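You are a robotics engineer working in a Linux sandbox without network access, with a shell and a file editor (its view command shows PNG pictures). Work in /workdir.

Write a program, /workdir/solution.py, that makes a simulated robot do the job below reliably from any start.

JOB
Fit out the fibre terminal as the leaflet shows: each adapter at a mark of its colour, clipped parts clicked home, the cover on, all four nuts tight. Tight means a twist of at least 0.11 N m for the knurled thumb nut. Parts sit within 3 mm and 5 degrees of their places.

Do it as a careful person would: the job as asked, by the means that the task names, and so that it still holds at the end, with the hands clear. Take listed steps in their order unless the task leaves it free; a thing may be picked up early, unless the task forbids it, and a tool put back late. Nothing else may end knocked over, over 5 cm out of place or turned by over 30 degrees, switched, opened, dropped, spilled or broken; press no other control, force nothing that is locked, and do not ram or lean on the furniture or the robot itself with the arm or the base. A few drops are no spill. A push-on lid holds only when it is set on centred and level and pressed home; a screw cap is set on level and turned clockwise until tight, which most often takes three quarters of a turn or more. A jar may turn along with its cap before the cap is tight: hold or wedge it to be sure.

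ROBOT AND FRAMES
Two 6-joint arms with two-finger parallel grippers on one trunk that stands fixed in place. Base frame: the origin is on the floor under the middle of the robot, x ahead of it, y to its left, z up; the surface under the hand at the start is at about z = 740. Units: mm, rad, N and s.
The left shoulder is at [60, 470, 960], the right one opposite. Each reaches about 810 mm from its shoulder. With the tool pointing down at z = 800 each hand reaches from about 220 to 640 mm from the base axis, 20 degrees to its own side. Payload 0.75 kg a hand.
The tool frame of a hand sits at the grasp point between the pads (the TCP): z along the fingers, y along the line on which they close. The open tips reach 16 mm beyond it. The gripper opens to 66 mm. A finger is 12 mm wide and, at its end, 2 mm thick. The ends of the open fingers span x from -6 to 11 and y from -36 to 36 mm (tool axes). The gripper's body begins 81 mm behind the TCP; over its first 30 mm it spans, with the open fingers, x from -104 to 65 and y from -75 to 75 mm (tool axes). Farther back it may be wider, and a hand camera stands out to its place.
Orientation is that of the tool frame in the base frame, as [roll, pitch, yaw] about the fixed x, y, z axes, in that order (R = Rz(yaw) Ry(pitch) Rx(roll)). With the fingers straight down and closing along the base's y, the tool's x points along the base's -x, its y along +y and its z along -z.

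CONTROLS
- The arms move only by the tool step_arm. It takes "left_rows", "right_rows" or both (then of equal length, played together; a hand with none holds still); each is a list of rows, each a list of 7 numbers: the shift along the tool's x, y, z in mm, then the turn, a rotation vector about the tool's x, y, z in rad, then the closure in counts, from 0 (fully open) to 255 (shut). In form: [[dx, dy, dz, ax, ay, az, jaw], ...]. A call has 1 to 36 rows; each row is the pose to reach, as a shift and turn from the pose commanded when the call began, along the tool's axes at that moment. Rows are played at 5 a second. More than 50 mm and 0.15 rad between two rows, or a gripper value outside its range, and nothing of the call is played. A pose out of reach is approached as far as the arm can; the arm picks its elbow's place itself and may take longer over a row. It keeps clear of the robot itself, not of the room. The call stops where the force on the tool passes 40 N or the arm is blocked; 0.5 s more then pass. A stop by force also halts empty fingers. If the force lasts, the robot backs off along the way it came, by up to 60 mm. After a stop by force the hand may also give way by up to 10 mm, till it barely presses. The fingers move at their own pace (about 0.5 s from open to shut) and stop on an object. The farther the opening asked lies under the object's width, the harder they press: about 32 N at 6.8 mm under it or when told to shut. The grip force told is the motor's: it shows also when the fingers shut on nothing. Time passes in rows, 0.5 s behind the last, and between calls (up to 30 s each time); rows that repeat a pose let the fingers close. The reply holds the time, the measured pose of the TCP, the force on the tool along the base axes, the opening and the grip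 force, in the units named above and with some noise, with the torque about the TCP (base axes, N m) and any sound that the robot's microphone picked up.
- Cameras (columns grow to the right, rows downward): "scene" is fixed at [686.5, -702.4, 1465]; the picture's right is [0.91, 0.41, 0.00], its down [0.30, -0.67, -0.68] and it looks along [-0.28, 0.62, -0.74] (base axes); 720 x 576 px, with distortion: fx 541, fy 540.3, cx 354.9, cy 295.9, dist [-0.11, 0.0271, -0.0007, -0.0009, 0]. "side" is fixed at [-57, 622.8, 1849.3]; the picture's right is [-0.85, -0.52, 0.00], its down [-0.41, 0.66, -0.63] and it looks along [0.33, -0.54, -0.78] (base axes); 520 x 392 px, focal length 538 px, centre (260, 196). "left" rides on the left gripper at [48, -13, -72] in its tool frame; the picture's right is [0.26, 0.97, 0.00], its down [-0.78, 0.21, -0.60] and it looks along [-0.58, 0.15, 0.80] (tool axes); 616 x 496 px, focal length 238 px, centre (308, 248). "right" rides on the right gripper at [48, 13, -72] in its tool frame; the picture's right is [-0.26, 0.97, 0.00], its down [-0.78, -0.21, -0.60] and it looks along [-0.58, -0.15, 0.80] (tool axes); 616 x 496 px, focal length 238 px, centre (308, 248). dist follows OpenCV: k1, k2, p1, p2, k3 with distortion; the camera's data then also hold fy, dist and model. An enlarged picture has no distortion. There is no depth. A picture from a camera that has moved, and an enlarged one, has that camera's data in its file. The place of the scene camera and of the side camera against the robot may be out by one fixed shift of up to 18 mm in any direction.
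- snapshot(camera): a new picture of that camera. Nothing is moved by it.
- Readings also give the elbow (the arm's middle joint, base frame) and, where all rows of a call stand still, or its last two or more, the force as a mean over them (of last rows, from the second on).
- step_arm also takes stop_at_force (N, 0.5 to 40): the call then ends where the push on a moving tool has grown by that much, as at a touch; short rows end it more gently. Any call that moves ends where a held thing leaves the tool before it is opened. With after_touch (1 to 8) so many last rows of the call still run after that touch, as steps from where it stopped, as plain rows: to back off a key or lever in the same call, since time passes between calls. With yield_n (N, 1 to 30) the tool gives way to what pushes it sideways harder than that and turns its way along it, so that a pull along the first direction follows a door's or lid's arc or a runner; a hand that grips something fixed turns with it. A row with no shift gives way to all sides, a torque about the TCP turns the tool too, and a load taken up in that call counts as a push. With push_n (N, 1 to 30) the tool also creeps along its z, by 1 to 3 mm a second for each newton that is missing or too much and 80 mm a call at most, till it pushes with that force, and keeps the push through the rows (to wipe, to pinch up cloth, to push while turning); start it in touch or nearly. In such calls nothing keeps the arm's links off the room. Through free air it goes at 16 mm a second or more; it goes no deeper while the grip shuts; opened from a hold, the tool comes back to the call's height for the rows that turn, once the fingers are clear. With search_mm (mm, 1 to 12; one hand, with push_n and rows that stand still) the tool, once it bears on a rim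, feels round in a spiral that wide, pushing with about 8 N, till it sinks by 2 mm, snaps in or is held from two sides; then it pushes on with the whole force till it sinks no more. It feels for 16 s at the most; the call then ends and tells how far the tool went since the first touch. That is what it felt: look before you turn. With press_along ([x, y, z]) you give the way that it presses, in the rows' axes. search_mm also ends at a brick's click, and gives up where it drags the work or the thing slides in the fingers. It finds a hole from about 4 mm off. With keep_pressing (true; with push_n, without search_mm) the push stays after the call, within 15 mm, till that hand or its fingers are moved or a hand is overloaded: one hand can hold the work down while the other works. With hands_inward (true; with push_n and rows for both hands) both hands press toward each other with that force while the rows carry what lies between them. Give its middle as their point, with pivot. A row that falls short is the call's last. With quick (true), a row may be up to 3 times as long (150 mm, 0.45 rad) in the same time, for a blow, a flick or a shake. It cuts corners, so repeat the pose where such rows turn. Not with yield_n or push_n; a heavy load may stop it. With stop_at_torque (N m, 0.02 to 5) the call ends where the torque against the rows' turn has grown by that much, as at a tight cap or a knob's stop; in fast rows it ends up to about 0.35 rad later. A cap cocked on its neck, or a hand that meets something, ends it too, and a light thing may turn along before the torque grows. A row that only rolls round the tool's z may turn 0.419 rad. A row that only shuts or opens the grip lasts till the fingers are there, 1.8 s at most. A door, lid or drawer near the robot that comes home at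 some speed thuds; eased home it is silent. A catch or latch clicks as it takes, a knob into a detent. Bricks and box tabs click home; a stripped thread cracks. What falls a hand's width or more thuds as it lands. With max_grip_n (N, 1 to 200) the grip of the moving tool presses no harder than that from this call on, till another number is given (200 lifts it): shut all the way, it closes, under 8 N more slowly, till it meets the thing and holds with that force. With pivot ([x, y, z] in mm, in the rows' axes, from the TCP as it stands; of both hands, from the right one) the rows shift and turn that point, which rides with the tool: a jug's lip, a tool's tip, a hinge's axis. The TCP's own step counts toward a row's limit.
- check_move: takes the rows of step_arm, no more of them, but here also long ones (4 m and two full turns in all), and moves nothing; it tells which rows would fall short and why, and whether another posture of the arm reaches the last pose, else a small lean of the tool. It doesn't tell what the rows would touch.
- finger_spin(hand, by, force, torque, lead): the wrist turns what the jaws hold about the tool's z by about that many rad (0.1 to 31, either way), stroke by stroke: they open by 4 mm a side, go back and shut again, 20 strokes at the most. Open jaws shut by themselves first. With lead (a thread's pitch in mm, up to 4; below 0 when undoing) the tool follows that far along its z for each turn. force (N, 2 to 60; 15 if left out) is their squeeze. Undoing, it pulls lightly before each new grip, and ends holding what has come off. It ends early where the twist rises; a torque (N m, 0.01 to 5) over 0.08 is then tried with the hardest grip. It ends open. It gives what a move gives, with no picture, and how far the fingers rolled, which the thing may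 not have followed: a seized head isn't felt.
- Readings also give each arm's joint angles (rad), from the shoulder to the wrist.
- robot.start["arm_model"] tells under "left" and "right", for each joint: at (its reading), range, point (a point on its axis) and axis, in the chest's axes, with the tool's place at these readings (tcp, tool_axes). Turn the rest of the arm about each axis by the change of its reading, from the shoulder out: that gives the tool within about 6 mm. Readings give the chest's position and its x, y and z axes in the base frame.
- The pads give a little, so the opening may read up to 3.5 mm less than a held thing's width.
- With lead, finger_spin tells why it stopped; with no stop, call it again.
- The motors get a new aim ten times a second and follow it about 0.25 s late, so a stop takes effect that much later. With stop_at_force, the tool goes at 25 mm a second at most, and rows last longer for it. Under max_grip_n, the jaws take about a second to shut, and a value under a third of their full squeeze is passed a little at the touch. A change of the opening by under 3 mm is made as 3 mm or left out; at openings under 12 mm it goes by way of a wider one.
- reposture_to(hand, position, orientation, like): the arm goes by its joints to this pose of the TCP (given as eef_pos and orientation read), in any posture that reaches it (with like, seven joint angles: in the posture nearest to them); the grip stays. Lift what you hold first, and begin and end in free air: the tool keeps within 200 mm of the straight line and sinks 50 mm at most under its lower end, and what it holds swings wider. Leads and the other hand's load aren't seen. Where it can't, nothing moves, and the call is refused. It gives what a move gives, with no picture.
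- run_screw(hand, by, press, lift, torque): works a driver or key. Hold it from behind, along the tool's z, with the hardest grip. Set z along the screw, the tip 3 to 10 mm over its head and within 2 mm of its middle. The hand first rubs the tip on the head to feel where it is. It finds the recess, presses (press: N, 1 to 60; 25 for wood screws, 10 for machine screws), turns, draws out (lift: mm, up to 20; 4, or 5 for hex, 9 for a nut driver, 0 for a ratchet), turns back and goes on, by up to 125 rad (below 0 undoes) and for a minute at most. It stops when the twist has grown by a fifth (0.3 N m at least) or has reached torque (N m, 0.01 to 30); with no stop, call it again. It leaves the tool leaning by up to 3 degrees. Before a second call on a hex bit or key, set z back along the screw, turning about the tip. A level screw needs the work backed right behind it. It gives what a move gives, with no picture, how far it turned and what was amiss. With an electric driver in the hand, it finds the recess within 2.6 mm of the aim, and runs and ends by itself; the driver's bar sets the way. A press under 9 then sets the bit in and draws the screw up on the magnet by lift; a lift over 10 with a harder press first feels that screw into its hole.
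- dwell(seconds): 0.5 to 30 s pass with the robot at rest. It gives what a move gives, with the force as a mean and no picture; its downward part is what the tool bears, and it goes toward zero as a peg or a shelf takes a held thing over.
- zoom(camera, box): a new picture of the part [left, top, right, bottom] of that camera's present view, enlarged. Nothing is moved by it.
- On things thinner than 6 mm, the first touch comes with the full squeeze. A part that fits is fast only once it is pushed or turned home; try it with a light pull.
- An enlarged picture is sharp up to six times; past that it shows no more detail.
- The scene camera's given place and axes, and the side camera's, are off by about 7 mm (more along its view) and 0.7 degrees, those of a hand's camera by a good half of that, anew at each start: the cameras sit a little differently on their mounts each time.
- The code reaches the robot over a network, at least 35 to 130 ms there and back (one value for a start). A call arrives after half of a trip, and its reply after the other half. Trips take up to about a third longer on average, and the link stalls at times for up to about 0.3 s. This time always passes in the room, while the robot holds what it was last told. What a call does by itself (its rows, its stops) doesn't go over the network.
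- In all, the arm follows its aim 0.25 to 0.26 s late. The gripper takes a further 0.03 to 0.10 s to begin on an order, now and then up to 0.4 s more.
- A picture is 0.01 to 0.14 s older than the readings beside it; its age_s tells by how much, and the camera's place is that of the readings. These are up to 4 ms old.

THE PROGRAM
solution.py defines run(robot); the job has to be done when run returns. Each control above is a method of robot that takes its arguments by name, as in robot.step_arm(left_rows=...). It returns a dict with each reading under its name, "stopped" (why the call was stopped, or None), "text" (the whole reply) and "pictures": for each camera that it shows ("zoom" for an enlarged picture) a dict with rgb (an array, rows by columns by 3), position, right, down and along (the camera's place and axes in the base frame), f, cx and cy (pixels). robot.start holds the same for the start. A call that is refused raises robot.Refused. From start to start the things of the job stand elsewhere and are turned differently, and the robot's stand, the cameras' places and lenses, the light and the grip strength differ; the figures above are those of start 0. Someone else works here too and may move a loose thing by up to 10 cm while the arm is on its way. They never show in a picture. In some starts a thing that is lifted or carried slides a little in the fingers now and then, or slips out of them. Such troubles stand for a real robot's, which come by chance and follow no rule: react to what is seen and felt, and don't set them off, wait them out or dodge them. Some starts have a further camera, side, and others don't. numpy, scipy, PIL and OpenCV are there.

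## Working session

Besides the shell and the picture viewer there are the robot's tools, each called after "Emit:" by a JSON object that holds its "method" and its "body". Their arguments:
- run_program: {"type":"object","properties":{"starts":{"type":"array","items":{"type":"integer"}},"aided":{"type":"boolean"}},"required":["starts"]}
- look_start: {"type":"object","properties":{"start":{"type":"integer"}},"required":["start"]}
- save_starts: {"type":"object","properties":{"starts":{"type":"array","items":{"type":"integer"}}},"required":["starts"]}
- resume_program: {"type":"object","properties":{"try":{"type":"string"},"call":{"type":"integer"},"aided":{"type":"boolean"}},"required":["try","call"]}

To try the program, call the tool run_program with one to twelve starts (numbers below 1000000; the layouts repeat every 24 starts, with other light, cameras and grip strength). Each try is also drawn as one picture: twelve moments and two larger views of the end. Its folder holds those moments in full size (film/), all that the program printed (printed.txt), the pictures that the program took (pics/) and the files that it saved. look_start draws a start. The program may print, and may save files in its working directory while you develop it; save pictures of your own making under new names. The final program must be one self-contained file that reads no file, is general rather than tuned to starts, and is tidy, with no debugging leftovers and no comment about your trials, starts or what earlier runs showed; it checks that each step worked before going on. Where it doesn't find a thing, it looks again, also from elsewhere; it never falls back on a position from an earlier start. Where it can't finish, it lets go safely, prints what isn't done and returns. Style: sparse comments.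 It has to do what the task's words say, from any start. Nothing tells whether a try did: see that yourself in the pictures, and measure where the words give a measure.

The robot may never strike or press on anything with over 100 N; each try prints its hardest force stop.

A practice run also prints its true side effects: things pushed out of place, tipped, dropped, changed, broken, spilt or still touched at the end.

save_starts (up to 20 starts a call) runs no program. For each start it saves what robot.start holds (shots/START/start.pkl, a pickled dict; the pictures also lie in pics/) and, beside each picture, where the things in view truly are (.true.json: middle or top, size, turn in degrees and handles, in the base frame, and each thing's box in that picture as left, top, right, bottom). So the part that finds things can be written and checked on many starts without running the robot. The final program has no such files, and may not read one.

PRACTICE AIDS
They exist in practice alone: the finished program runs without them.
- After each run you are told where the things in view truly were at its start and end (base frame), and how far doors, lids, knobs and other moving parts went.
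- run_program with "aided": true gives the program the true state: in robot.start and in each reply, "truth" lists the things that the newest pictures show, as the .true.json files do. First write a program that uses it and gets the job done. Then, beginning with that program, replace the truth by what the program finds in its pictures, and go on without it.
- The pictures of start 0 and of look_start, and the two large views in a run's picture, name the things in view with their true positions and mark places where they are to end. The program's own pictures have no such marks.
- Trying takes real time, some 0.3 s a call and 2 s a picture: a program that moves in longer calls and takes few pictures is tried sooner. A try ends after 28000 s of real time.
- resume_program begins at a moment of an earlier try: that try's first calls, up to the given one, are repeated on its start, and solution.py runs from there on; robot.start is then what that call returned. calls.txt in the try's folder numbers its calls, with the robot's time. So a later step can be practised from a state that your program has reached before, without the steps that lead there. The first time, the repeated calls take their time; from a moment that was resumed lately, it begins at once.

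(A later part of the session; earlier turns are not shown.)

```bash
cd /workdir; cat src/a_geom.py src/b_shape.py src/c_models.py src/d_fit.py
```

```text
"""Fits out the fibre terminal in the leaflet's order, guided by edge models of its parts in the hand cameras."""
from itertools import product

import cv2
import numpy as np
from scipy.spatial.transform import Rotation

cv2.setNumThreads(1)

PI = np.pi
X, Y, Z = np.eye(3)
norm = np.linalg.norm
inv = np.linalg.inv
rad = np.radians
CHANCE = np.random.default_rng(0)


def rot(v):
    return cv2.Rodrigues(np.asarray(v, float))[0]


def rotvec(R):
    return Rotation.from_matrix(R).as_rotvec()


def pose(p=(0, 0, 0), R=None):
    T = np.eye(4)
    T[:3, 3] = p
    if R is not None:
        T[:3, :3] = R
    return T


def flat(x, y, z=0.0, yaw=0.0):
    return pose((x, y, z), rot(Z * yaw))


def turned(axis, angle):
    return pose(R=rot(np.asarray(axis) * angle))


def apply(T, P):
    return np.asarray(P, float) @ T[:3, :3].T + T[:3, 3]


def nudge(T, d):
    """T shifted and turned by the six numbers d, along its own axes."""
    return T @ pose(d[:3], rot(d[3:]))


def gap(A, B):
    """The six numbers that nudge A into B."""
    D = inv(A) @ B
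    return np.r_[D[:3, 3], rotvec(D[:3, :3])]


def shifted(T, d):
    return pose(T[:3, 3] + d, T[:3, :3])


def wrap(a, period=2 * PI):
    return (a + period / 2) % period - period / 2


def heading(v):
    return np.arctan2(v[1], v[0])


def unit(v):
    v = np.asarray(v, float)
    return v / np.maximum(norm(v, axis=-1, keepdims=True), 1e-9)


def angle_between(a, b):
    return float(np.arccos(np.clip(unit(a) @ unit(b), -1, 1)))


# ---------------------------------------------------------------- shapes

WHITE, MAT, BLUE, GREEN, YELLOW, RED, ORANGE, BLACK, SLATE, STEEL, HOLE, GLASS, FINGER, MARK, UNKNOWN = range(15)
ALBEDO = np.array([(205, 200, 185), (125, 125, 125), (55, 90, 165), (55, 130, 65), (215, 180, 45), (165, 50, 45),
                   (215, 110, 50), (42, 42, 44), (68, 68, 70), (140, 140, 140), (16, 16, 16), (125, 135, 138),
                   (25, 25, 25), (60, 110, 115), (150, 150, 145)], np.float32)
HUES = (BLUE, GREEN, YELLOW, RED, ORANGE)
VIVID, VAGUE = np.isin(np.arange(15), HUES), np.isin(np.arange(15), (STEEL, GLASS))


class Shape:
    """Boxes (x0, x1, y0, y1, z0, z1, material) and upright cylinders (x, y, radius, z0, z1, material)."""

    def __init__(self, boxes=(), cyls=()):
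        b = np.array(boxes, float).reshape(-1, 7)
        self.lo, self.hi = np.minimum(b[:, 0:6:2], b[:, 1:6:2]), np.maximum(b[:, 0:6:2], b[:, 1:6:2])
        self.cyl = np.array(cyls, float).reshape(-1, 6)
        self.material = np.r_[b[:, 6], self.cyl[:, 5]].astype(int)
        c = self.cyl
        lo = np.vstack([self.lo, np.c_[c[:, :2] - c[:, 2:3], c[:, 3]]]).min(0)
        hi = np.vstack([self.hi, np.c_[c[:, :2] + c[:, 2:3], c[:, 4]]]).max(0)
        self.centre, self.size = (lo + hi) / 2, hi - lo
        self.corners = np.array([[x, y, z] for x in (lo[0], hi[0]) for y in (lo[1], hi[1]) for z in (lo[2], hi[2])])

    def cast(self, eye, rays):
        """Where rays from the eye first hit: ray parameter, surface normal and material."""
        n = len(rays)
        rows = np.arange(n)
        rays = np.where(np.abs(rays) < 1e-7, 1e-7, rays)
        best, normal, material = np.full(n, np.inf), np.zeros((n, 3)), np.full(n, UNKNOWN)
        if len(self.lo):
            near, far = [], []
            for k in range(3):
                a, b = (self.lo[:, k] - eye[k]) / rays[:, k:k + 1], (self.hi[:, k] - eye[k]) / rays[:, k:k + 1]
                near.append(np.minimum(a, b))
                far.append(np.maximum(a, b))
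            t = np.maximum(np.maximum(near[0], near[1]), near[2])
            t[(t > np.minimum(np.minimum(far[0], far[1]), far[2])) | (t < 0)] = np.inf
            i = t.argmin(1)
            best, material = t[rows, i], self.material[i]
            axis = np.argmax([m[rows, i] for m in near], 0)
            normal[rows, axis] = -np.sign(rays[rows, axis])
        if len(self.cyl):
            c = self.cyl
            o = eye[:2] - c[:, :2]
            a = (rays[:, :2] ** 2).sum(1)[:, None]
            b = rays[:, :2] @ o.T
            disc = b * b - a * ((o * o).sum(1) - c[:, 2] ** 2)
            root = np.sqrt(np.maximum(disc, 0))
            z0, z1 = (c[:, 3] - eye[2]) / rays[:, 2:], (c[:, 4] - eye[2]) / rays[:, 2:]
            side, cap = (-b - root) / a, np.minimum(z0, z1)
            t = np.maximum(side, cap)
            t[(disc < 0) | (t > np.minimum((-b + root) / a, np.maximum(z0, z1))) | (t < 0)] = np.inf
            i = t.argmin(1)
            hit = t[rows, i] < best
            i, r = i[hit], rows[hit]
            best[hit], material[hit] = t[r, i], self.material[len(self.lo) + i]
            radial = np.c_[(o[i] + rays[hit, :2] * best[hit, None]) / c[i, 2:3], np.zeros(len(i))]
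            normal[hit] = np.where((cap[r, i] > side[r, i])[:, None], -np.sign(rays[hit, 2:]) * Z, radial)
        return best, normal, np.where(np.isfinite(best), material, UNKNOWN)

    def outline(self, eye, spacing):
        """Points on the edges that face the eye, their tangents, and the solid that each lies on."""
        points, tangents, owner = [], [], []

        def along(length):
            count = int(round(length / spacing))
            return (np.arange(count) + 0.5) / max(count, 1)

        for i, (lo, hi) in enumerate(zip(self.lo, self.hi)):
            for k in range(3):
                s = along(hi[k] - lo[k]) if hi[k] - lo[k] > 0.9 else ()
                a, b = (k + 1) % 3, (k + 2) % 3
                for pa, seen_a in ((lo[a], eye[a] < lo[a]), (hi[a], eye[a] > hi[a])):
                    for pb, seen_b in ((lo[b], eye[b] < lo[b]), (hi[b], eye[b] > hi[b])):
                        decal = (hi[a] - lo[a] < 0.1 and not seen_a) or (hi[b] - lo[b] < 0.1 and not seen_b)
                        if len(s) and (seen_a or seen_b) and not decal:
                            p = np.empty((len(s), 3))
                            p[:, k], p[:, a], p[:, b] = lo[k] + s * (hi[k] - lo[k]), pa, pb
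                            points.append(p)
                            tangents.append(np.tile(np.eye(3)[k], (len(s), 1)))
                            owner += [i] * len(s)
        for i, (x, y, r, z0, z1, _) in enumerate(self.cyl, len(self.lo)):
            a = along(2 * PI * r) * 2 * PI
            for z in (z0, z1) if z1 - z0 > 0.1 else (z1 if eye[2] > z1 else z0,):
                points.append(np.c_[x + r * np.cos(a), y + r * np.sin(a), np.full(len(a), z)])
                tangents.append(np.c_[-np.sin(a), np.cos(a), np.zeros(len(a))])
                owner += [i] * len(a)
            away = np.hypot(eye[0] - x, eye[1] - y)
            s = along(z1 - z0)
            for side in (-1, 1) if away > 1.5 * r and z1 - z0 > 0.9 else ():
                a = np.arctan2(eye[1] - y, eye[0] - x) + side * np.arccos(r / away)
                points.append(np.c_[np.full(len(s), x + r * np.cos(a)), np.full(len(s), y + r * np.sin(a)),
                                    z0 + s * (z1 - z0)])
                tangents.append(np.tile(Z, (len(s), 1)))
                owner += [i] * len(s)
        return np.vstack(points), np.vstack(tangents), np.array(owner, int)


def cast_all(things, eye, rays):
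    best, normal, material = np.full(len(rays), np.inf), np.zeros((len(rays), 3)), np.full(len(rays), UNKNOWN)
    dirs = unit(rays)
    for shape, T in things:
        to = apply(T, shape.centre) - eye
        near = np.flatnonzero(to @ to - (dirs @ to) ** 2 < shape.size @ shape.size / 4 + 1)
        if len(near):
            t, n, m = shape.cast(apply(inv(T), eye), rays[near] @ T[:3, :3])
            hit = t < best[near]
            i = near[hit]
            best[i], normal[i], material[i] = t[hit], n[hit] @ T[:3, :3].T, m[hit]
    return best, normal, material


# ---------------------------------------------------------------- the terminal's parts, origins in the middle of their feet

SLOTS = [29 * (k - 2.5) for k in range(6)]
NOTCHES, POSTS, PINS = (-72, -42), (-70, -26), (1, 87)
CLAMP_STUDS, COVER_STUDS = (-83, -31), (-111, 111)
MARK_Y = -53.5


def both(rows, axis=0):
    """Boxes together with their mirror images."""
    return rows + [r[:2 * axis] + (-r[2 * axis], -r[2 * axis + 1]) + r[2 * axis + 2:] for r in rows]


def painted(rows, material):
    return [r + (material,) for r in rows]


def shell_shape():
    boxes = both([(97, 100, -68, 68, 0, 22), (100, 111, -7.5, 7.5, 0, 20)])
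    boxes += [(-100, 100, -68, 68, 0, 4), (-100, 100, 65, 68, 0, 7.1), (-100, 100, -68, -59, 0, 11.3),
              (-100, -79.85, 65, 68, 0, 22), (-64.15, -49.85, 65, 68, 0, 22), (-34.15, 100, 65, 68, 0, 22),
              (-91, -23, 31, 45, 0, 12), (14.8, 77.2, -38.2, -36.15, 0, 9.8), (14.8, 77.2, -21.85, -19.8, 0, 9.8),
              (14.8, 16.85, -38.2, -19.8, 0, 9.8), (75.15, 77.2, -38.2, -19.8, 0, 9.8)]
    for a, b in zip([None] + SLOTS, SLOTS + [None]):
        for half, y0, y1, top in ((6.85, -68, -65.85, 22), (6.85, -61.15, -59, 22), (10.75, -65.85, -61.15, 19)):
            boxes.append((-100 if a is None else a + half, 100 if b is None else b - half, y0, y1, 0, top))
    marks = [(x - 6, x + 6, MARK_Y - 4, MARK_Y + 4, 4, 4.05, MARK) for x in SLOTS]
    white = ([(x, 0, 7.5, 0, 35) for x in COVER_STUDS] + [(x, -10, 5, 0, 15.5) for x in POSTS]
             + [(x, -10, 3.35, 18.25, 18.3) for x in POSTS] + [(x, 20, 6, 0, 15.65) for x in PINS]
             + [(x, 20, 2.45, 15.65, 25.65) for x in PINS])
    steel = [(x, 0, 2.5, 35, 47.3) for x in COVER_STUDS] + [(x, 38, 2.5, 12, 25.9) for x in CLAMP_STUDS]
    return Shape(painted(boxes, WHITE) + marks, painted(white, WHITE) + painted(steel, STEEL))


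def adapter_shape(colour):
    ports = both(both([(0.75, 5.45, 12.5, 13.65, 2.45, 7.6, WHITE)]), 1)
    return Shape([(-6.45, 6.45, -13.45, 13.45, 0, 10, colour), (-10.45, 10.45, -1.5, 1.5, 0, 10, colour)] + ports)


def deck_shape():
    frame = both([(2.85, 35.15, 12.15, 14.15, 0, 8.4), (5.7, 32.3, 11.3, 12.2, 0, 3.9)], 1)
    frame += [(x, x + 2, -14.15, 14.15, 0, 8.4) for x in (2.85, 33.15)]
    boxes = [(-49.9, 49.9, -26.9, 26.9, 0, 3.6)] + both([(-49.9, 49.9, 24, 26.9, 0, 10.45)], 1) + both(frame)
    return Shape(painted(boxes, SLATE), [(x, 0, 2.85, 3.6, 3.65, STEEL) for x in (-43, 43)])


def cover_shape():
    handle = [(-32, 32, -8, 8, 18, 31.6), (-30.5, 30.5, -6.5, 6.5, 33.3, 33.35)]
    return Shape(painted(handle + both([(99.1, 120, -9, 9, 12.7, 18)]), WHITE),
                 [(x, 0, 3.1, 18, 18.05, HOLE) for x in COVER_STUDS])


HERE = np.eye(4)
SHELL, DECK, COVER = shell_shape(), deck_shape(), cover_shape()
SPOOL = Shape(cyls=[(0, 0, 19.4, 14.4, 16.8, YELLOW), (0, 0, 15.65, 0, 14.4, YELLOW), (0, 0, 5.2, 16.8, 16.85, HOLE)])
NUT = Shape(cyls=[(0, 0, 9.25, 3.8, 13.7, BLACK), (0, 0, 6.2, 0, 3.8, BLACK), (0, 0, 2.8, 13.7, 13.75, HOLE)])
CLAMP = Shape([(-33.8, 33.8, -6.85, 6.85, 0, 7.6, RED)], [(x, 0, 3.05, 7.6, 7.65, HOLE) for x in (-26, 26)])
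GROMMET = Shape(painted(both([(-10.45, 10.45, 2.5, 5.45, 0, 15)], 1) + [(-7.3, 7.3, -2.5, 2.5, 1.2, 15)], BLACK))
HOLDER = Shape(painted([(-13, 13, -11, 11, 0, 10.6)]
                       + [(-13, 13, y - 0.8, y + 0.8, 10.6, 14.7) for y in np.arange(-3, 4) * 3.4], ORANGE))
SPLITTER = Shape([(-27.3, 27.3, -5.35, 5.35, 0.3, 14.4, STEEL)] + both([(24, 28, -6, 6, 1, 13.6, SLATE)]))


# ---------------------------------------------------------------- edge fitting

class View:
    """A picture with its lens; points are given in the camera's frame."""

    def __init__(self, picture):
        self.rgb = np.ascontiguousarray(picture["rgb"][..., :3])
        self.f = float(picture["f"])
        self.c = np.array([picture["cx"], picture["cy"]], float) - 0.5
        self.size = np.array(self.rgb.shape[1::-1])
        self.log = cv2.GaussianBlur(np.log(self.rgb.astype(np.float32) + 12), (0, 0), 0.8)
        self.blind = np.zeros(self.rgb.shape[:2], bool)
        self.slopes = {}

    def slope(self, blur):
        """The gradients of the picture blurred by about so many pixels."""
        blur = 1.15 ** round(np.log(blur) / np.log(1.15))
        if blur not in self.slopes:
            soft = cv2.GaussianBlur(self.log, (0, 0), blur)
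            self.slopes[blur] = [cv2.Sobel(soft, cv2.CV_32F, *k, scale=blur / 4) * ~self.blind[..., None]
                                 for k in ((1, 0), (0, 1))]
        return self.slopes[blur]

    def project(self, P):
        return P[..., :2] / np.maximum(P[..., 2:], 1.0) * self.f + self.c

    def rays(self, uv):
        uv = np.asarray(uv, float)
        return np.concatenate([(uv - self.c) / self.f, np.ones(uv.shape[:-1] + (1,))], -1)

    def shows(self, uv, margin=2):
        inside = ((uv >= margin) & (uv < self.size - 1 - margin)).all(-1)
        i = np.clip(np.round(uv), 0, self.size - 1).astype(int)
        return inside & ~self.blind[i[..., 1], i[..., 0]]

    def sample(self, uv):
        return cv2.remap(self.log, uv.astype(np.float32), None, cv2.INTER_LINEAR, borderMode=cv2.BORDER_REPLICATE)


class Edges:
    """The edges of some things (shape, pose) that a view should show when their common frame stands at T.

    Other things hide them or lie behind them; floor is the table's pose in that frame."""

    def __init__(self, view, things, T, others=(), floor=None, up=Z, pixels=5.0):
        self.view = view
        eye, R = inv(T)[:3, 3], T[:3, :3]
        P, D, owner = [], [], []
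        for k, (shape, at) in enumerate(things):
            depth = max(apply(T @ at, shape.centre)[2], 90)
            p, d, o = shape.outline(apply(inv(at), eye), max(pixels * depth / view.f, 0.35))
            P.append(apply(at, p))
            D.append(d @ at[:3, :3].T)
            owner.append(o + 1000 * k)
        P, D, owner = np.vstack(P), np.vstack(D), np.concatenate(owner)
        C = apply(T, P)
        uv = view.project(C)
        along = (view.project(apply(T, P + 0.1 * D)) - uv) * C[:, 2:] / view.f / 0.1
        keep = (C[:, 2] > 20) & view.shows(uv) & (norm(along, axis=1) > 0.3)
        every = list(things) + list(others)
        keep[keep] = (1 - cast_all(every, eye, P[keep] - eye)[0]) * C[keep, 2] < 0.4
        P, D, C, uv, owner, along = P[keep], D[keep], C[keep], uv[keep], owner[keep], unit(along[keep])
        normal = np.c_[-along[:, 1], along[:, 0]]
        step = np.maximum(0.3 * view.f / C[:, 2:], 0.9)
        sides = []
        for sign in (-1, 1):
            rays = view.rays(uv + sign * step * normal) @ R
            t, n, m = cast_all(every, eye, rays)
            if floor is not None:
                on = ~np.isfinite(t)
                t[on] = (floor[:3, 3] - eye) @ floor[:3, 2] / (rays[on] @ floor[:3, 2])
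                n[on], m[on] = floor[:3, 2], MAT
            sides.append((np.minimum(t, 1e4), n, m, np.log(ALBEDO[m] * (0.72 + 0.28 * (n @ up))[:, None] + 12)))
        (t0, n0, m0, c0), (t1, n1, m1, c1) = sides
        folded, stepped = (n0 * n1).sum(1) < 0.6, np.abs(t0 - t1) > 2.5 + 3 * step[:, 0] * C[:, 2] / view.f
        keep = ((m0 != m1) | folded | stepped) & (m0 != FINGER) & (m1 != FINGER)
        change = c1 - c0
        change -= 0.85 * change.mean(1, keepdims=True) * ((m0 != m1) & (VIVID[m0] | VIVID[m1]))[:, None]
        self.sure = ((m0 != m1) & ~VAGUE[m0] & ~VAGUE[m1] & (norm(change, axis=1) > 0.45))[keep]
        self.P, self.D, self.owner, self.change = P[keep], D[keep], owner[keep], change[keep]
        self.weight = np.where(self.sure, 1.0, 0.5)

    def geometry(self, T):
        """Pixels, normals in the picture, and how the pixels move along these with a nudge of T."""
        v, R = self.view, T[:3, :3]
        C = apply(T, self.P)
        uv = v.project(C)
        along = unit(v.project(C + 0.1 * self.D @ R.T) - uv)
        n = np.c_[-along[:, 1], along[:, 0]]
        g = (np.c_[n, -(n * C[:, :2]).sum(1) / C[:, 2]] * v.f / C[:, 2:]) @ R
        return uv, n, np.c_[g, np.cross(self.P, g)], v.f / C[:, 2]

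    def strength(self, step):
        """How well steps of colour (points, offsets, 3) agree with the expected ones, 0 to 1."""
        want = np.where(norm(self.change, axis=1, keepdims=True) > 0.05, unit(self.change), 0)
        signed, size = (step * want[:, None]).sum(-1), norm(step, axis=-1)
        g = np.where(self.sure[:, None], np.maximum(signed, 0), 0.7 * size + 0.3 * signed)
        return g / (g + np.where(self.sure, 0.10, 0.06)[:, None])

    def search(self, T, reach):
        """Candidates for each edge point, as offsets along its normal within reach (mm), with their strengths."""
        uv, n, J, scale = self.geometry(T)
        half = int(np.clip(np.ceil(reach * np.median(scale)), 3, 40))
        offsets = np.arange(-half - 2, half + 3)
        line = uv[:, None] + offsets[None, :, None] * n[:, None]
        across = np.c_[n[:, 1], -n[:, 0]][:, None] * 1.3
        colour = (self.view.sample(line) + self.view.sample(line + across) + self.view.sample(line - across)) / 3
        s = self.strength(colour[:, 2:] - colour[:, :-2])
        mid, before, after = s[:, 1:-1], s[:, :-2], s[:, 2:]
        peak = np.where((mid >= before) & (mid > after) & (mid > 0.2) & self.view.shows(line[:, 2:-2], 1), mid, 0)
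        fine = offsets[2:-2] + np.clip(0.5 * (before - after) / np.minimum(before - 2 * mid + after, -1e-6), -0.5, 0.5)
        top = np.argsort(-peak, 1)[:, :4]
        return np.take_along_axis(fine, top, 1), np.take_along_axis(peak, top, 1), J, scale


class Fit:
    def __init__(self, T, support=0.0, count=0, info=None):
        self.T, self.support, self.count = T, support, count
        self.info = np.zeros((6, 6)) if info is None else info


def spread(shift, turn):
    """The information matrix of a pose that is known to so many mm and degrees."""
    return np.diag(1 / np.r_[np.broadcast_to(shift, 3), rad(np.broadcast_to(turn, 3))] ** 2)


def refine(edges, T, prior, info, reaches=(2.0, 0.8)):
    """Pulls the edges onto the pictures' own, against a prior pose with that information."""
    edges = [e for e in edges if len(e.P) > 3]
    if not edges:
        return Fit(T)
    weight = np.concatenate([e.weight for e in edges])
    share = 1 / (1 + len(weight) / 60)
    for reach in reaches:
        offset, power, J, scale = (np.concatenate(part) for part in zip(*(e.search(T, reach) for e in edges)))
        noise = np.hypot(0.35, 0.1 * scale)
        d, off_prior, rows = np.zeros(6), gap(prior, T), np.arange(len(J))
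        for width in np.geomspace(0.6 * reach, 0.2 * reach, 7):
            miss = offset - (J @ d)[:, None]
            belief = power ** 2 * np.exp(-0.5 * (miss / np.maximum(width * scale, 1.5 * noise)[:, None]) ** 2)
            best = belief.argmax(1)
            w = weight * belief[rows, best] / (belief[rows, best] + 0.15) / noise ** 2 * share
            H = J.T @ (J * w[:, None])
            d = d + np.linalg.solve(H + info, J.T @ (w * miss[rows, best]) - info @ (off_prior + d))
        T = nudge(T, d)
    met = (power * np.exp(-0.5 * ((offset - (J @ d)[:, None]) / (2 * noise[:, None])) ** 2)).max(1)
    fit = Fit(T, float(np.minimum(met / 0.5, 1) @ weight / weight.sum()), len(weight), H)
    fit.met, fit.miss, fit.edges = met, miss[rows, best], edges  #DEV
    return fit


def scan(edges, poses, blur):
    """How well the edges agree with their picture, blurred by so many pixels, at each of many poses."""
    view = edges.view
    pick = np.linspace(0, len(edges.P) - 1, min(len(edges.P), 260)).astype(int)
    P, D = edges.P[pick], edges.D[pick]
    sure, weight, change = edges.sure[pick], edges.weight[pick], edges.change[pick]
    want = np.where(norm(change, axis=1, keepdims=True) > 0.05, unit(change), 0).astype(np.float32)
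    gx, gy = view.slope(blur)
    scores = []
    for k in range(0, len(poses), 1500):
        Ts = np.asarray(poses[k:k + 1500], np.float32)
        Rt = Ts[:, :3, :3].transpose(0, 2, 1)
        C = P.astype(np.float32) @ Rt + Ts[:, None, :3, 3]
        uv = view.project(C).astype(np.float32)
        t = D.astype(np.float32) @ Rt
        t = t[..., :2] - C[..., :2] / C[..., 2:] * t[..., 2:]
        t /= norm(t, axis=-1, keepdims=True) + 1e-6
        step = (cv2.remap(gy, uv, None, cv2.INTER_LINEAR) * t[..., :1]
                - cv2.remap(gx, uv, None, cv2.INTER_LINEAR) * t[..., 1:])
        signed = np.einsum("pnk,nk->pn", step, want)
        g = np.where(sure, np.maximum(signed, 0), 0.7 * np.sqrt(np.einsum("pnk,pnk->pn", step, step)) + 0.3 * signed)
        scores.append((g / (g + np.where(sure, 0.15, 0.08))) @ weight / weight.sum())
    return np.concatenate(scores)


def hunt(edges_at, T, middle, stages, count=1200):
    """Random search round T in stages of spreads (mm, degrees, share of the distance) and blur (mm)."""
    rng = np.random.default_rng(0)
    for shift, turn, depth, blur in stages:
        edges = edges_at(T)
        if len(edges.P) < 8:
            break
        sight = middle - inv(T)[:3, 3]
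        for share in (1.0, 0.5):
            R = Rotation.from_rotvec(rng.normal(size=(count, 3)) * rad(turn) * share).as_matrix()
            moves = np.tile(HERE, (count + 1, 1, 1))
            moves[1:, :3, :3] = R
            moves[1:, :3, 3] = middle - R @ middle + share * (rng.normal(size=(count, 3)) * shift
                                                             + rng.normal(size=(count, 1)) * depth * sight)
            T = (T @ moves)[scan(edges, T @ moves, max(blur * edges.view.f / norm(sight), 0.8)).argmax()]
    return T
```

```bash
cd /workdir && cat src/e_chain.py src/f_arm.py src/g_eye.py
```

```text
# ---------------------------------------------------------------- kinematics

JOINTS = [0, 1, 3, 4, 5, 6]
TOOL_AT_ZERO = np.array([[0., 0, 1], [0, 1, 0], [-1, 0, 0]])
DOWN = np.diag([-1., 1, -1])


def about(axis, angle):
    """Rotation matrices about x, y or z (0, 1, 2) for an array of angles."""
    angle = np.asarray(angle, float)
    i, j = (axis + 1) % 3, (axis + 2) % 3
    R = np.zeros(angle.shape + (3, 3))
    R[..., axis, axis] = 1
    R[..., i, i] = R[..., j, j] = np.cos(angle)
    R[..., j, i] = np.sin(angle)
    R[..., i, j] = -R[..., j, i]
    return R


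class Chain:
    """Waist, shoulder, elbow and a spherical wrist, measured from the robot's arm model."""

    def __init__(self, model, height):
        P, at = np.array(model["point"])[JOINTS], np.array(model["at"])[JOINTS]
        axes, tcp = np.array(model["axis"])[JOINTS], np.array(model["tcp"])
        self.sign = np.sign([axes[0, 2], 1, 1, axes[3] @ (P[4] - P[2]), 1, axes[5] @ (tcp - P[4])])
        at = at * self.sign
        self.limits = np.sort(np.array(model["range"])[JOINTS].T * self.sign, 0) + [[0.01], [-0.01]]
        self.shoulder = P[1] + Z * height
        upper = P[2] - P[1]
        self.upper, self.fore, self.hand = norm(upper), norm(P[4] - P[2]), norm(tcp - P[4])
        self.crook = np.arctan2(upper @ rot(Z * at[0])[:, 0], upper[2]) - at[1]

    def frames(self, q):
        """The tool's pose, and a point on each joint's axis with that axis."""
        waist = about(2, q[0])
        fore = waist @ about(1, q[1] + q[2] - PI / 2)
        rolled = fore @ about(0, q[3])
        hand = rolled @ about(1, q[4]) @ about(0, q[5])
        elbow = self.shoulder + waist @ about(1, q[1] + self.crook)[:, 2] * self.upper
        wrist = elbow + fore[:, 0] * self.fore
        points = np.array([self.shoulder, self.shoulder, elbow, wrist, wrist, wrist])
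        axes = np.array([Z, waist[:, 1], waist[:, 1], fore[:, 0], rolled[:, 1], hand[:, 0]])
        return pose(wrist + hand[:, 0] * self.hand, hand @ TOOL_AT_ZERO), points, axes

    def fk(self, q):
        return self.frames(q)[0]

    def jacobian(self, q, at=None):
        T, points, axes = self.frames(q)
        return np.vstack([np.cross(axes, (T[:3, 3] if at is None else at) - points).T, axes.T])

    def ik(self, T):
        """Joint angles for one pose or a stack of them, elbow up; beyond reach the elbow is straight."""
        R = T[..., :3, :3]
        d = T[..., :3, 3] - R[..., 2] * self.hand - self.shoulder
        waist, out, up = np.arctan2(d[..., 1], d[..., 0]), np.hypot(d[..., 0], d[..., 1]), d[..., 2]
        a, b = self.upper, self.fore
        bend = np.arccos(np.clip((out ** 2 + up ** 2 - a * a - b * b) / (2 * a * b), -1, 1))
        lean = np.arctan2(out, up) - np.arctan2(b * np.sin(bend), a + b * np.cos(bend))
        M = np.swapaxes(about(2, waist) @ about(1, lean + bend - PI / 2), -1, -2) @ R @ TOOL_AT_ZERO.T
        return np.stack([waist, lean - self.crook, bend + self.crook, np.arctan2(M[..., 1, 0], -M[..., 2, 0]),
                         np.arccos(np.clip(M[..., 0, 0], -1, 1)), np.arctan2(M[..., 0, 1], M[..., 0, 2])], -1)


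# ---------------------------------------------------------------- arms

STIFFNESS = np.array([43, 265, 227, 10, 37, 10.4]) * 1e3  # N mm / rad
TIP, OPEN, PAD_X = 16.3, 66.0, 3.3
TABLE = 740.0


def finger(opening, side, levels, margin=0.0):
    """Corners of a finger's tapering cross-section at some heights along the tool's z."""
    rows = []
    for z in levels:
        back = TIP - z
        xs = (-1.6 - 0.362 * back - margin, 8.3 + 0.2 * back + margin)
        ys = (0.1 + 0.102 * back - margin, 1.4 + 0.435 * back + margin)
        rows += [(x, side * (opening / 2 + y), z + margin) for x in xs for y in ys]
    return np.array(rows)


def hand_hull():
    """Points on the shut fingers, and on the rest of the hand: rail, camera and the bulge opposite it."""
    fingers = []
    for z in (TIP, 14, 11, 7, 2, -4, -11, -19, -28, -38, -50):
        for side in (-1, 1):
            a, b, c, d = finger(0, side, (z,))
            fingers += [p + (q - p) * s for p, q in ((a, c), (b, d)) for s in np.linspace(0, 1, 4)]
    body = [(x, y, -81) for x in (-28, -14, 0, 14, 28) for y in range(-75, 76, 15)]
    lens = ((38, -60), (49, -60), (60, -60), (64, -72), (68, -85), (68, -100))
    bulge = ((-42, -81), (-57, -81), (-72, -81), (-88, -81), (-104, -81), (-104, -100), (-104, -125))
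    body += [(x, y, z) for x, z in lens for y in range(-26, 27, 13)]
    body += [(x, y, z) for x, z in bulge for y in range(-32, 33, 16)]
    body += [(x, y, z) for x in (-35, 0, 35) for y in (-35, 0, 35) for z in (-115, -150, -200)]
    return np.array(fingers), np.array(body, float)


FINGERS, BODY = hand_hull()


class Trouble(Exception):
    """A step did not work out; the caller looks again and tries anew."""


class Arm:
    """One soft arm. Poses are true ones: its motors' angles plus the offsets found by calibration."""

    def __init__(self, robot, name):
        self.robot, self.name = robot, name
        self.chain = Chain(robot.start["arm_model"][name], robot.start["chest position"][2])
        self.offset, self.trim = np.zeros(6), np.zeros(6)
        self.jaw, self.load, self.snaps = 0, 0.0, 0
        self.sightings, self.barred, self.drags = [], [], [0.13]
        self.take(robot.start)
        picture = robot.start["pictures"][name]
        self.focal, self.frame = picture["f"], np.array(picture["rgb"].shape[1::-1])
        self.told_mount = inv(self.chain.fk(self.motors)) @ camera_pose(picture)
        self.mount = self.told_mount
        self.aim, self.aim_known = self.motors + self.droop(), False

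    def take(self, reply):
        get = lambda key: np.array(reply[self.name + "_" + key])
        tick = rad(0.1)
        q = np.round(get("joint angles")[JOINTS] * self.chain.sign / tick) * tick
        T, weight = self.chain.fk(q), np.repeat([1 / 0.08, 1 / 0.0009], 3)
        R = Rotation.from_euler("xyz", get("orientation")).as_matrix()
        miss = np.r_[get("eef_pos") - T[:3, 3], rotvec(R @ T[:3, :3].T)] * weight
        J = self.chain.jacobian(q) * weight[:, None]
        self.motors = q + np.linalg.solve(J.T @ J + np.eye(6) / 0.0005 ** 2, J.T @ miss)
        self.force, self.torque = get("contact_force"), get("torque")
        self.opening, self.text = float(get("opening")), reply["text"]
        self.stop = str(reply.get("stopped") or "")
        self.snaps += "snap" in self.text

    @property
    def q(self):
        return self.motors + self.offset

    @property
    def tool(self):
        return self.chain.fk(self.q)

    @property
    def twist(self):
        """The torque with which the wrist turns the tool clockwise."""
        return -self.torque @ self.chain.fk(self.motors)[:3, 2]

    def droop(self, q=None):
        """How far the commands have to lead the joints to bear the arm's weight."""
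        T, points, axes = self.chain.frames(self.q if q is None else q)
        weights = ((2, (points[1] + points[2]) / 2, 17.0), (3, (points[2] + points[3]) / 2, 3.0),
                   (6, apply(T, (-5, 0, -130)), 5.2), (6, T[:3, 3], self.load))
        torque = np.zeros(6)
        for joints, at, newtons in weights:
            torque[:joints] += (axes * np.cross(at - points, Z * newtons)).sum(1)[:joints]
        return torque / STIFFNESS

    def friction(self, q=None):
        return np.array([5.3, 3 + 520 * abs(self.droop(q)[1]), 6, 2.5, 2.5, 5]) * 1e-3

    def command(self, q, way=0.0):
        """What to tell the motors so that the joints, moving that way, stop at q."""
        return q - self.offset + self.droop(q) + self.trim + self.friction(q) * way

    def play(self, aims, jaw=None, **options):
        """Sends the motors through these joint angles; returns whether all rows were played."""
        if jaw is not None:
            self.jaw = int(np.clip(round(255 * (1 - jaw / OPEN)), 0, 255))
        if not self.aim_known:
            self.anchor()
        steps = [self.aim]
        for aim in np.clip(aims, *self.chain.limits):
            last, count = steps[-1], 0
            while True:
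                count += 1
                between = [last + (aim - last) * k / count for k in range(count + 1)]
                poses = [self.chain.fk(q) for q in between]
                gaps = np.array([gap(a, b) for a, b in zip(poses, poses[1:])])
                rolling = not (aim - last)[:5].any()
                if norm(gaps[:, :3], axis=1).max() < 48 and norm(gaps[:, 3:], axis=1).max() < (0.4 if rolling else 0.145):
                    break
            steps += between[1:]
        steps = steps[1:]
        while steps:
            origin, count = self.chain.fk(self.aim), 0
            while count < min(len(steps), 36) and np.abs(steps[count] - self.aim)[[0, 3, 4, 5]].sum() < 2.9:
                count += 1
            rows = [gap(origin, self.chain.fk(q)).tolist() + [self.jaw] for q in steps[:count]]
            reply = self.robot.step_arm(**{self.name + "_rows": rows}, **options)
            self.take(reply)
            barred = "short" in self.text or "would meet" in self.text
            if barred or reply["stopped"]:
                self.barred += [self.q] * barred
                self.aim, self.aim_known = self.command(self.q), False
                return False
            self.aim, steps = steps[count - 1], steps[count:]
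        return True

    def anchor(self):
        """Makes the commanded pose a known one again, in free air."""
        aim = np.clip(self.command(self.q), *self.chain.limits)
        T = self.chain.fk(aim)
        self.take(self.robot.reposture_to(
            hand=self.name, position=T[:3, 3].tolist(),
            orientation=Rotation.from_matrix(T[:3, :3]).as_euler("xyz").tolist(),
            like=np.insert(aim * self.chain.sign, 2, 0).tolist()))
        self.aim, self.aim_known = aim, True

    def glide(self, path, jaw=None, rest=True, **options):
        """Follows joint angles, with each joint's friction taken up ahead of the motion and let go at its end."""
        path = [self.q] + list(path)
        ways = [np.clip((b - a) / 0.002, -1, 1) for a, b in zip(path, path[1:])]
        aims = [self.command(path[0], 0.7 * ways[0])] + [self.command(q, way) for q, way in zip(path[1:], ways)]
        return self.play(aims + ([aims[-1], self.command(path[-1])] if rest else []), jaw, **options)

    def stay(self, rows=1, jaw=None):
        return self.play([self.aim] * rows, jaw)

    def lead(self, force, q=None):
        """The lead of the commands with which the fingertips push with that force."""
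        q = self.q if q is None else q
        return self.chain.jacobian(q, apply(self.chain.fk(q), Z * TIP))[:3].T @ force / STIFFNESS

    def line(self, T, step=30.0):
        start = self.tool
        d = gap(start, T)
        count = int(max(norm(d[:3]) / step, norm(d[3:]) / 0.13)) + 1
        return [self.chain.ik(nudge(start, d * k / count)) for k in range(1, count + 1)]

    def slide(self, T, step=30.0, jaw=None, **options):
        return self.glide(self.line(T, step), jaw, **options)

    def settle_over(self, T, points, tolerance, tries):
        """Comes down on T until these points of the tool land over their places; returns the aim that does it."""
        aim = T
        for attempt in range(tries):
            if not self.glide([self.chain.ik(shifted(aim, Z * h)) for h in (7, 7, 3.5, 0)]):
                raise Trouble("the arm was stopped on its way down")
            miss = apply(self.tool, points) - apply(T, points)
            SAY("   dry", gap(T, self.tool) * [1, 1, 1, 57, 57, 57])
            if norm(miss[:, :2], axis=1).max() < tolerance:
                break
            aim = nudge(aim, (0.9 if attempt == 0 else 0.6) * gap(self.tool, T) * [1, 1, 1, 0, 0, 1])
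        return aim


def camera_pose(picture):
    u, _, v = np.linalg.svd(np.c_[picture["right"], picture["down"], picture["along"]])
    return pose(picture["position"], u @ v)


def within_reach(q):
    """Whether joint angles (one set or a stack) keep clear of the limits and of the arm's singular postures."""
    return ((np.abs(q[..., 0]) < 2.0) & (q[..., 1] > -1.3) & (q[..., 1] < 1.19) & (q[..., 2] > 0.62) & (q[..., 2] < 2.75)
            & (np.abs(q[..., 3]) < 1.5) & (q[..., 4] > 0.35) & (q[..., 4] < 2.08) & (np.abs(q[..., 5]) < 2.92))


# ---------------------------------------------------------------- hand cameras

class Sight(View):
    """A hand camera's picture, with the fingers masked."""

    def __init__(self, arm, picture):
        super().__init__(picture)
        self.motors = arm.chain.ik(camera_pose(picture) @ inv(arm.told_mount))
        self.opening = arm.opening
        self.place(arm)

    def place(self, arm):
        self.tool = arm.chain.fk(self.motors + arm.offset)
        self.camera = self.tool @ arm.mount
        self.eye = self.camera[:3, 3]
        blind = np.zeros(self.rgb.shape[:2], np.uint8)
        for side in (-1, 1):
            for levels in ((TIP, -45), (-45, -55, -65, -75, -85)):
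                C = apply(inv(arm.mount), finger(self.opening, side, levels, 0.5))
                cv2.fillConvexPoly(blind, cv2.convexHull(self.project(C[C[:, 2] > 5]).astype(np.int32)), 1)
        self.blind, self.slopes = cv2.dilate(blind, np.ones((3, 3))) > 0, {}

    def pixels(self, P):
        return self.project(apply(inv(self.camera), P))

    def ground(self, uv, z):
        rays = self.rays(uv) @ self.camera[:3, :3].T
        return self.eye + rays * (z - self.eye[2]) / np.minimum(rays[..., 2:], -1e-3)


def snapshot(arm):
    return Sight(arm, arm.robot.snapshot(camera=arm.name)["pictures"][arm.name])


def close_up(arm, point, radius):
    """An enlarged picture of a ball round a point, or None where that is out of view."""
    C, size = apply(inv(arm.tool @ arm.mount), point), arm.frame
    middle = C[:2] / max(C[2], 1) * arm.focal + size / 2
    if (middle < 0).any() or (middle > size).any():
        return None
    half = np.clip(radius * arm.focal * norm(C) / C[2] ** 2 / size[1], 1 / 12, 0.5) * size
    middle = np.clip(middle, half, size - half)
    box = np.r_[np.ceil(middle - half), np.floor(middle + half)].astype(int).tolist()
    return Sight(arm, arm.robot.zoom(camera=arm.name, box=box)["pictures"]["zoom"])


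def viewpoint(arm, point, distance, R, ahead=0.1):
    """The tool pose with orientation R whose camera sees the point clear of the fingers."""
    return pose(point - R @ (arm.mount[:3, 3] + distance * unit([-ahead, -0.003 * arm.mount[1, 3], 1])), R)


def leaning(yaw, tilt=0.0, towards=0.0):
    """Tool orientation: turned by yaw from the start's, the fingers then swung out of the vertical towards a heading."""
    return rot(np.array([np.sin(towards), -np.cos(towards), 0]) * tilt) @ rot(Z * yaw) @ DOWN


def shell_candidates(view, table):
    """Poses suggested by pale patches of the shell's size."""
    light = cv2.GaussianBlur(view.rgb.astype(np.float32), (0, 0), 1.2)[..., :2].mean(2)
    grid = np.stack(np.meshgrid(*map(np.arange, view.size)), -1)
    P = view.ground(grid, table + 14)
    bench = (np.abs(P[..., 0] - 430) < 260) & (np.abs(P[..., 1]) < 480) & ~view.blind
    found = []
    for ratio in (1.3, 1.18, 1.45) if bench.sum() > 2000 else ():
        pale = (light > ratio * np.median(light[bench])) & bench
        pale = cv2.morphologyEx(pale.astype(np.uint8), cv2.MORPH_CLOSE, np.ones((5, 5)))
        count, labels = cv2.connectedComponents(cv2.morphologyEx(pale, cv2.MORPH_OPEN, np.ones((9, 9))))
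        for k in range(1, count):
            middle, (a, b), turn = cv2.minAreaRect(P[labels == k, :2].astype(np.float32))
            if 160 < max(a, b) < 275 and 100 < min(a, b) < 185:
                W = flat(*middle, table, rad(turn) + (b > a) * PI / 2)
                if all(norm(W[:3, 3] - V[:3, 3]) > 8 for V in found):
                    found += [W, W @ turned(Z, PI)]
    return found


def fit_shell(view, W, things=((SHELL, HERE),), others=(), widths=(2.5, 6, 12)):
    """The best fit of the shell round a guess, searching ever wider until one is convincing."""
    edges = lambda T: Edges(view, things, T, others, floor=HERE)
    start = inv(view.camera) @ W
    best = Fit(start)
    for width in widths:
        T = hunt(edges, start, SHELL.centre, ((width, 2, 0.025, 2.2),), int(500 * width))
        T = hunt(edges, T, SHELL.centre, ((2, 1.5, 0.02, 1.8), (1.2, 1, 0.01, 1.2)))
        best = max(best, refine([edges(T)], T, T, spread(20, 5), (3, 1.5, 0.8)), key=lambda fit: fit.support)
        if best.support > 0.77:
            break
    return best


class FingerEdges(Edges):
    """The outlines of the fingers' ends, for a tool at T in the camera's frame."""

    def __init__(self, view, T):
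        self.view, P, D = view, [], []
        for side in (-1, 1):
            corners = finger(view.opening, side, (TIP, -15))
            ring = cv2.convexHull(view.project(apply(T, corners)).astype(np.float32), returnPoints=False)[:, 0]
            for i, j in zip(ring, np.roll(ring, -1)):
                if min(i, j) < 4 and i ^ j in (1, 2, 4):
                    s = np.linspace(0.1, 0.9, int(norm(corners[j] - corners[i]) / 1.2) + 1)
                    P.append(corners[i] + s[:, None] * (corners[j] - corners[i]))
                    D.append(np.tile(unit(corners[j] - corners[i]), (len(s), 1)))
        self.P, self.D = np.vstack(P), np.vstack(D)
        self.change, self.weight = -np.ones_like(self.P), np.ones(len(self.P))
        self.sure = self.weight > 0


def fit_fingers(arm, sight):
    """Where the tool lies in its camera's frame."""
    view = View(dict(rgb=sight.rgb, f=sight.f, cx=sight.c[0] + 0.5, cy=sight.c[1] + 0.5))
    view.opening, told = sight.opening, inv(arm.told_mount)
    stages = ((4, 0, 0.05, 2.5), (1.5, 0, 0.02, 1.0), (0.5, 0, 0.01, 0.4))
    T = hunt(lambda T: FingerEdges(view, T), told, Z * TIP, stages)
    return refine([FingerEdges(view, T)], T, told, spread(8, 0.4), (1.5, 0.8, 0.5))


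def adjoint(T):
    """Maps a nudge of a frame to the same motion as a nudge of the frame at T in it."""
    R, p = T[:3, :3], T[:3, 3]
    return np.block([[R.T, R.T @ np.cross(p, np.eye(3))], [np.zeros((3, 3)), R.T]])


def calibrate(arms, W):
    """Joint offsets and camera mounts that best explain the arms' sightings of the shell; returns its pose."""
    play = np.diag(np.r_[0.15, 0.15, 0.15, rad([0.12, 0.12, 0.08])] ** 2)
    root = lambda covariance: np.linalg.cholesky(inv(covariance)).T
    rows = []
    for k, arm in enumerate(arms):
        for motors, T, info in arm.sightings:
            A = np.eye(6) if motors is None else adjoint(arm.mount @ T)
            rows.append((k, motors, T, root(inv(info + spread(20, 5)) + A @ play @ A.T)))
    sigma = np.r_[100, 100, 2, 1, np.tile(np.r_[rad([1, 0.5, 0.5, 3, 1, 3]), 4, 4, 6, rad([0.4, 0.4, 0.4])], len(arms))]
    W = flat(W[0, 3], W[1, 3], TABLE, heading(W[:, 0]))

    def misses(x):
        shell, own = W @ flat(*x[:4]), x[4:].reshape(-1, 2, 6)
        to_camera = [inv(nudge(arm.told_mount, d[1])) for arm, d in zip(arms, own)]
        return np.array([L @ gap(T, to_camera[k] if motors is None else
                                 to_camera[k] @ inv(arms[k].chain.fk(motors + own[k, 0])) @ shell)
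                         for k, motors, T, L in rows])

    x = np.r_[np.zeros(4), np.ravel([(arm.offset, gap(arm.told_mount, arm.mount)) for arm in arms])]
    for scale in (40, 20, 8, 4, 4):
        miss = misses(x)
        trust = 1 / np.sqrt(1 + (norm(miss, axis=1, keepdims=True) / scale) ** 2)
        J = np.array([((misses(x + d) - miss) * trust).ravel() for d in np.diag(sigma) * 1e-4]).T / 1e-4
        x = x - sigma * np.linalg.solve(J.T @ J + np.eye(len(x)), J.T @ (miss * trust).ravel() + x / sigma)
    for arm, (offset, mount) in zip(arms, x[4:].reshape(-1, 2, 6)):
        arm.offset, arm.mount = offset, nudge(arm.told_mount, mount)
    return W @ flat(*x[:4]), norm(misses(x), axis=1)
```

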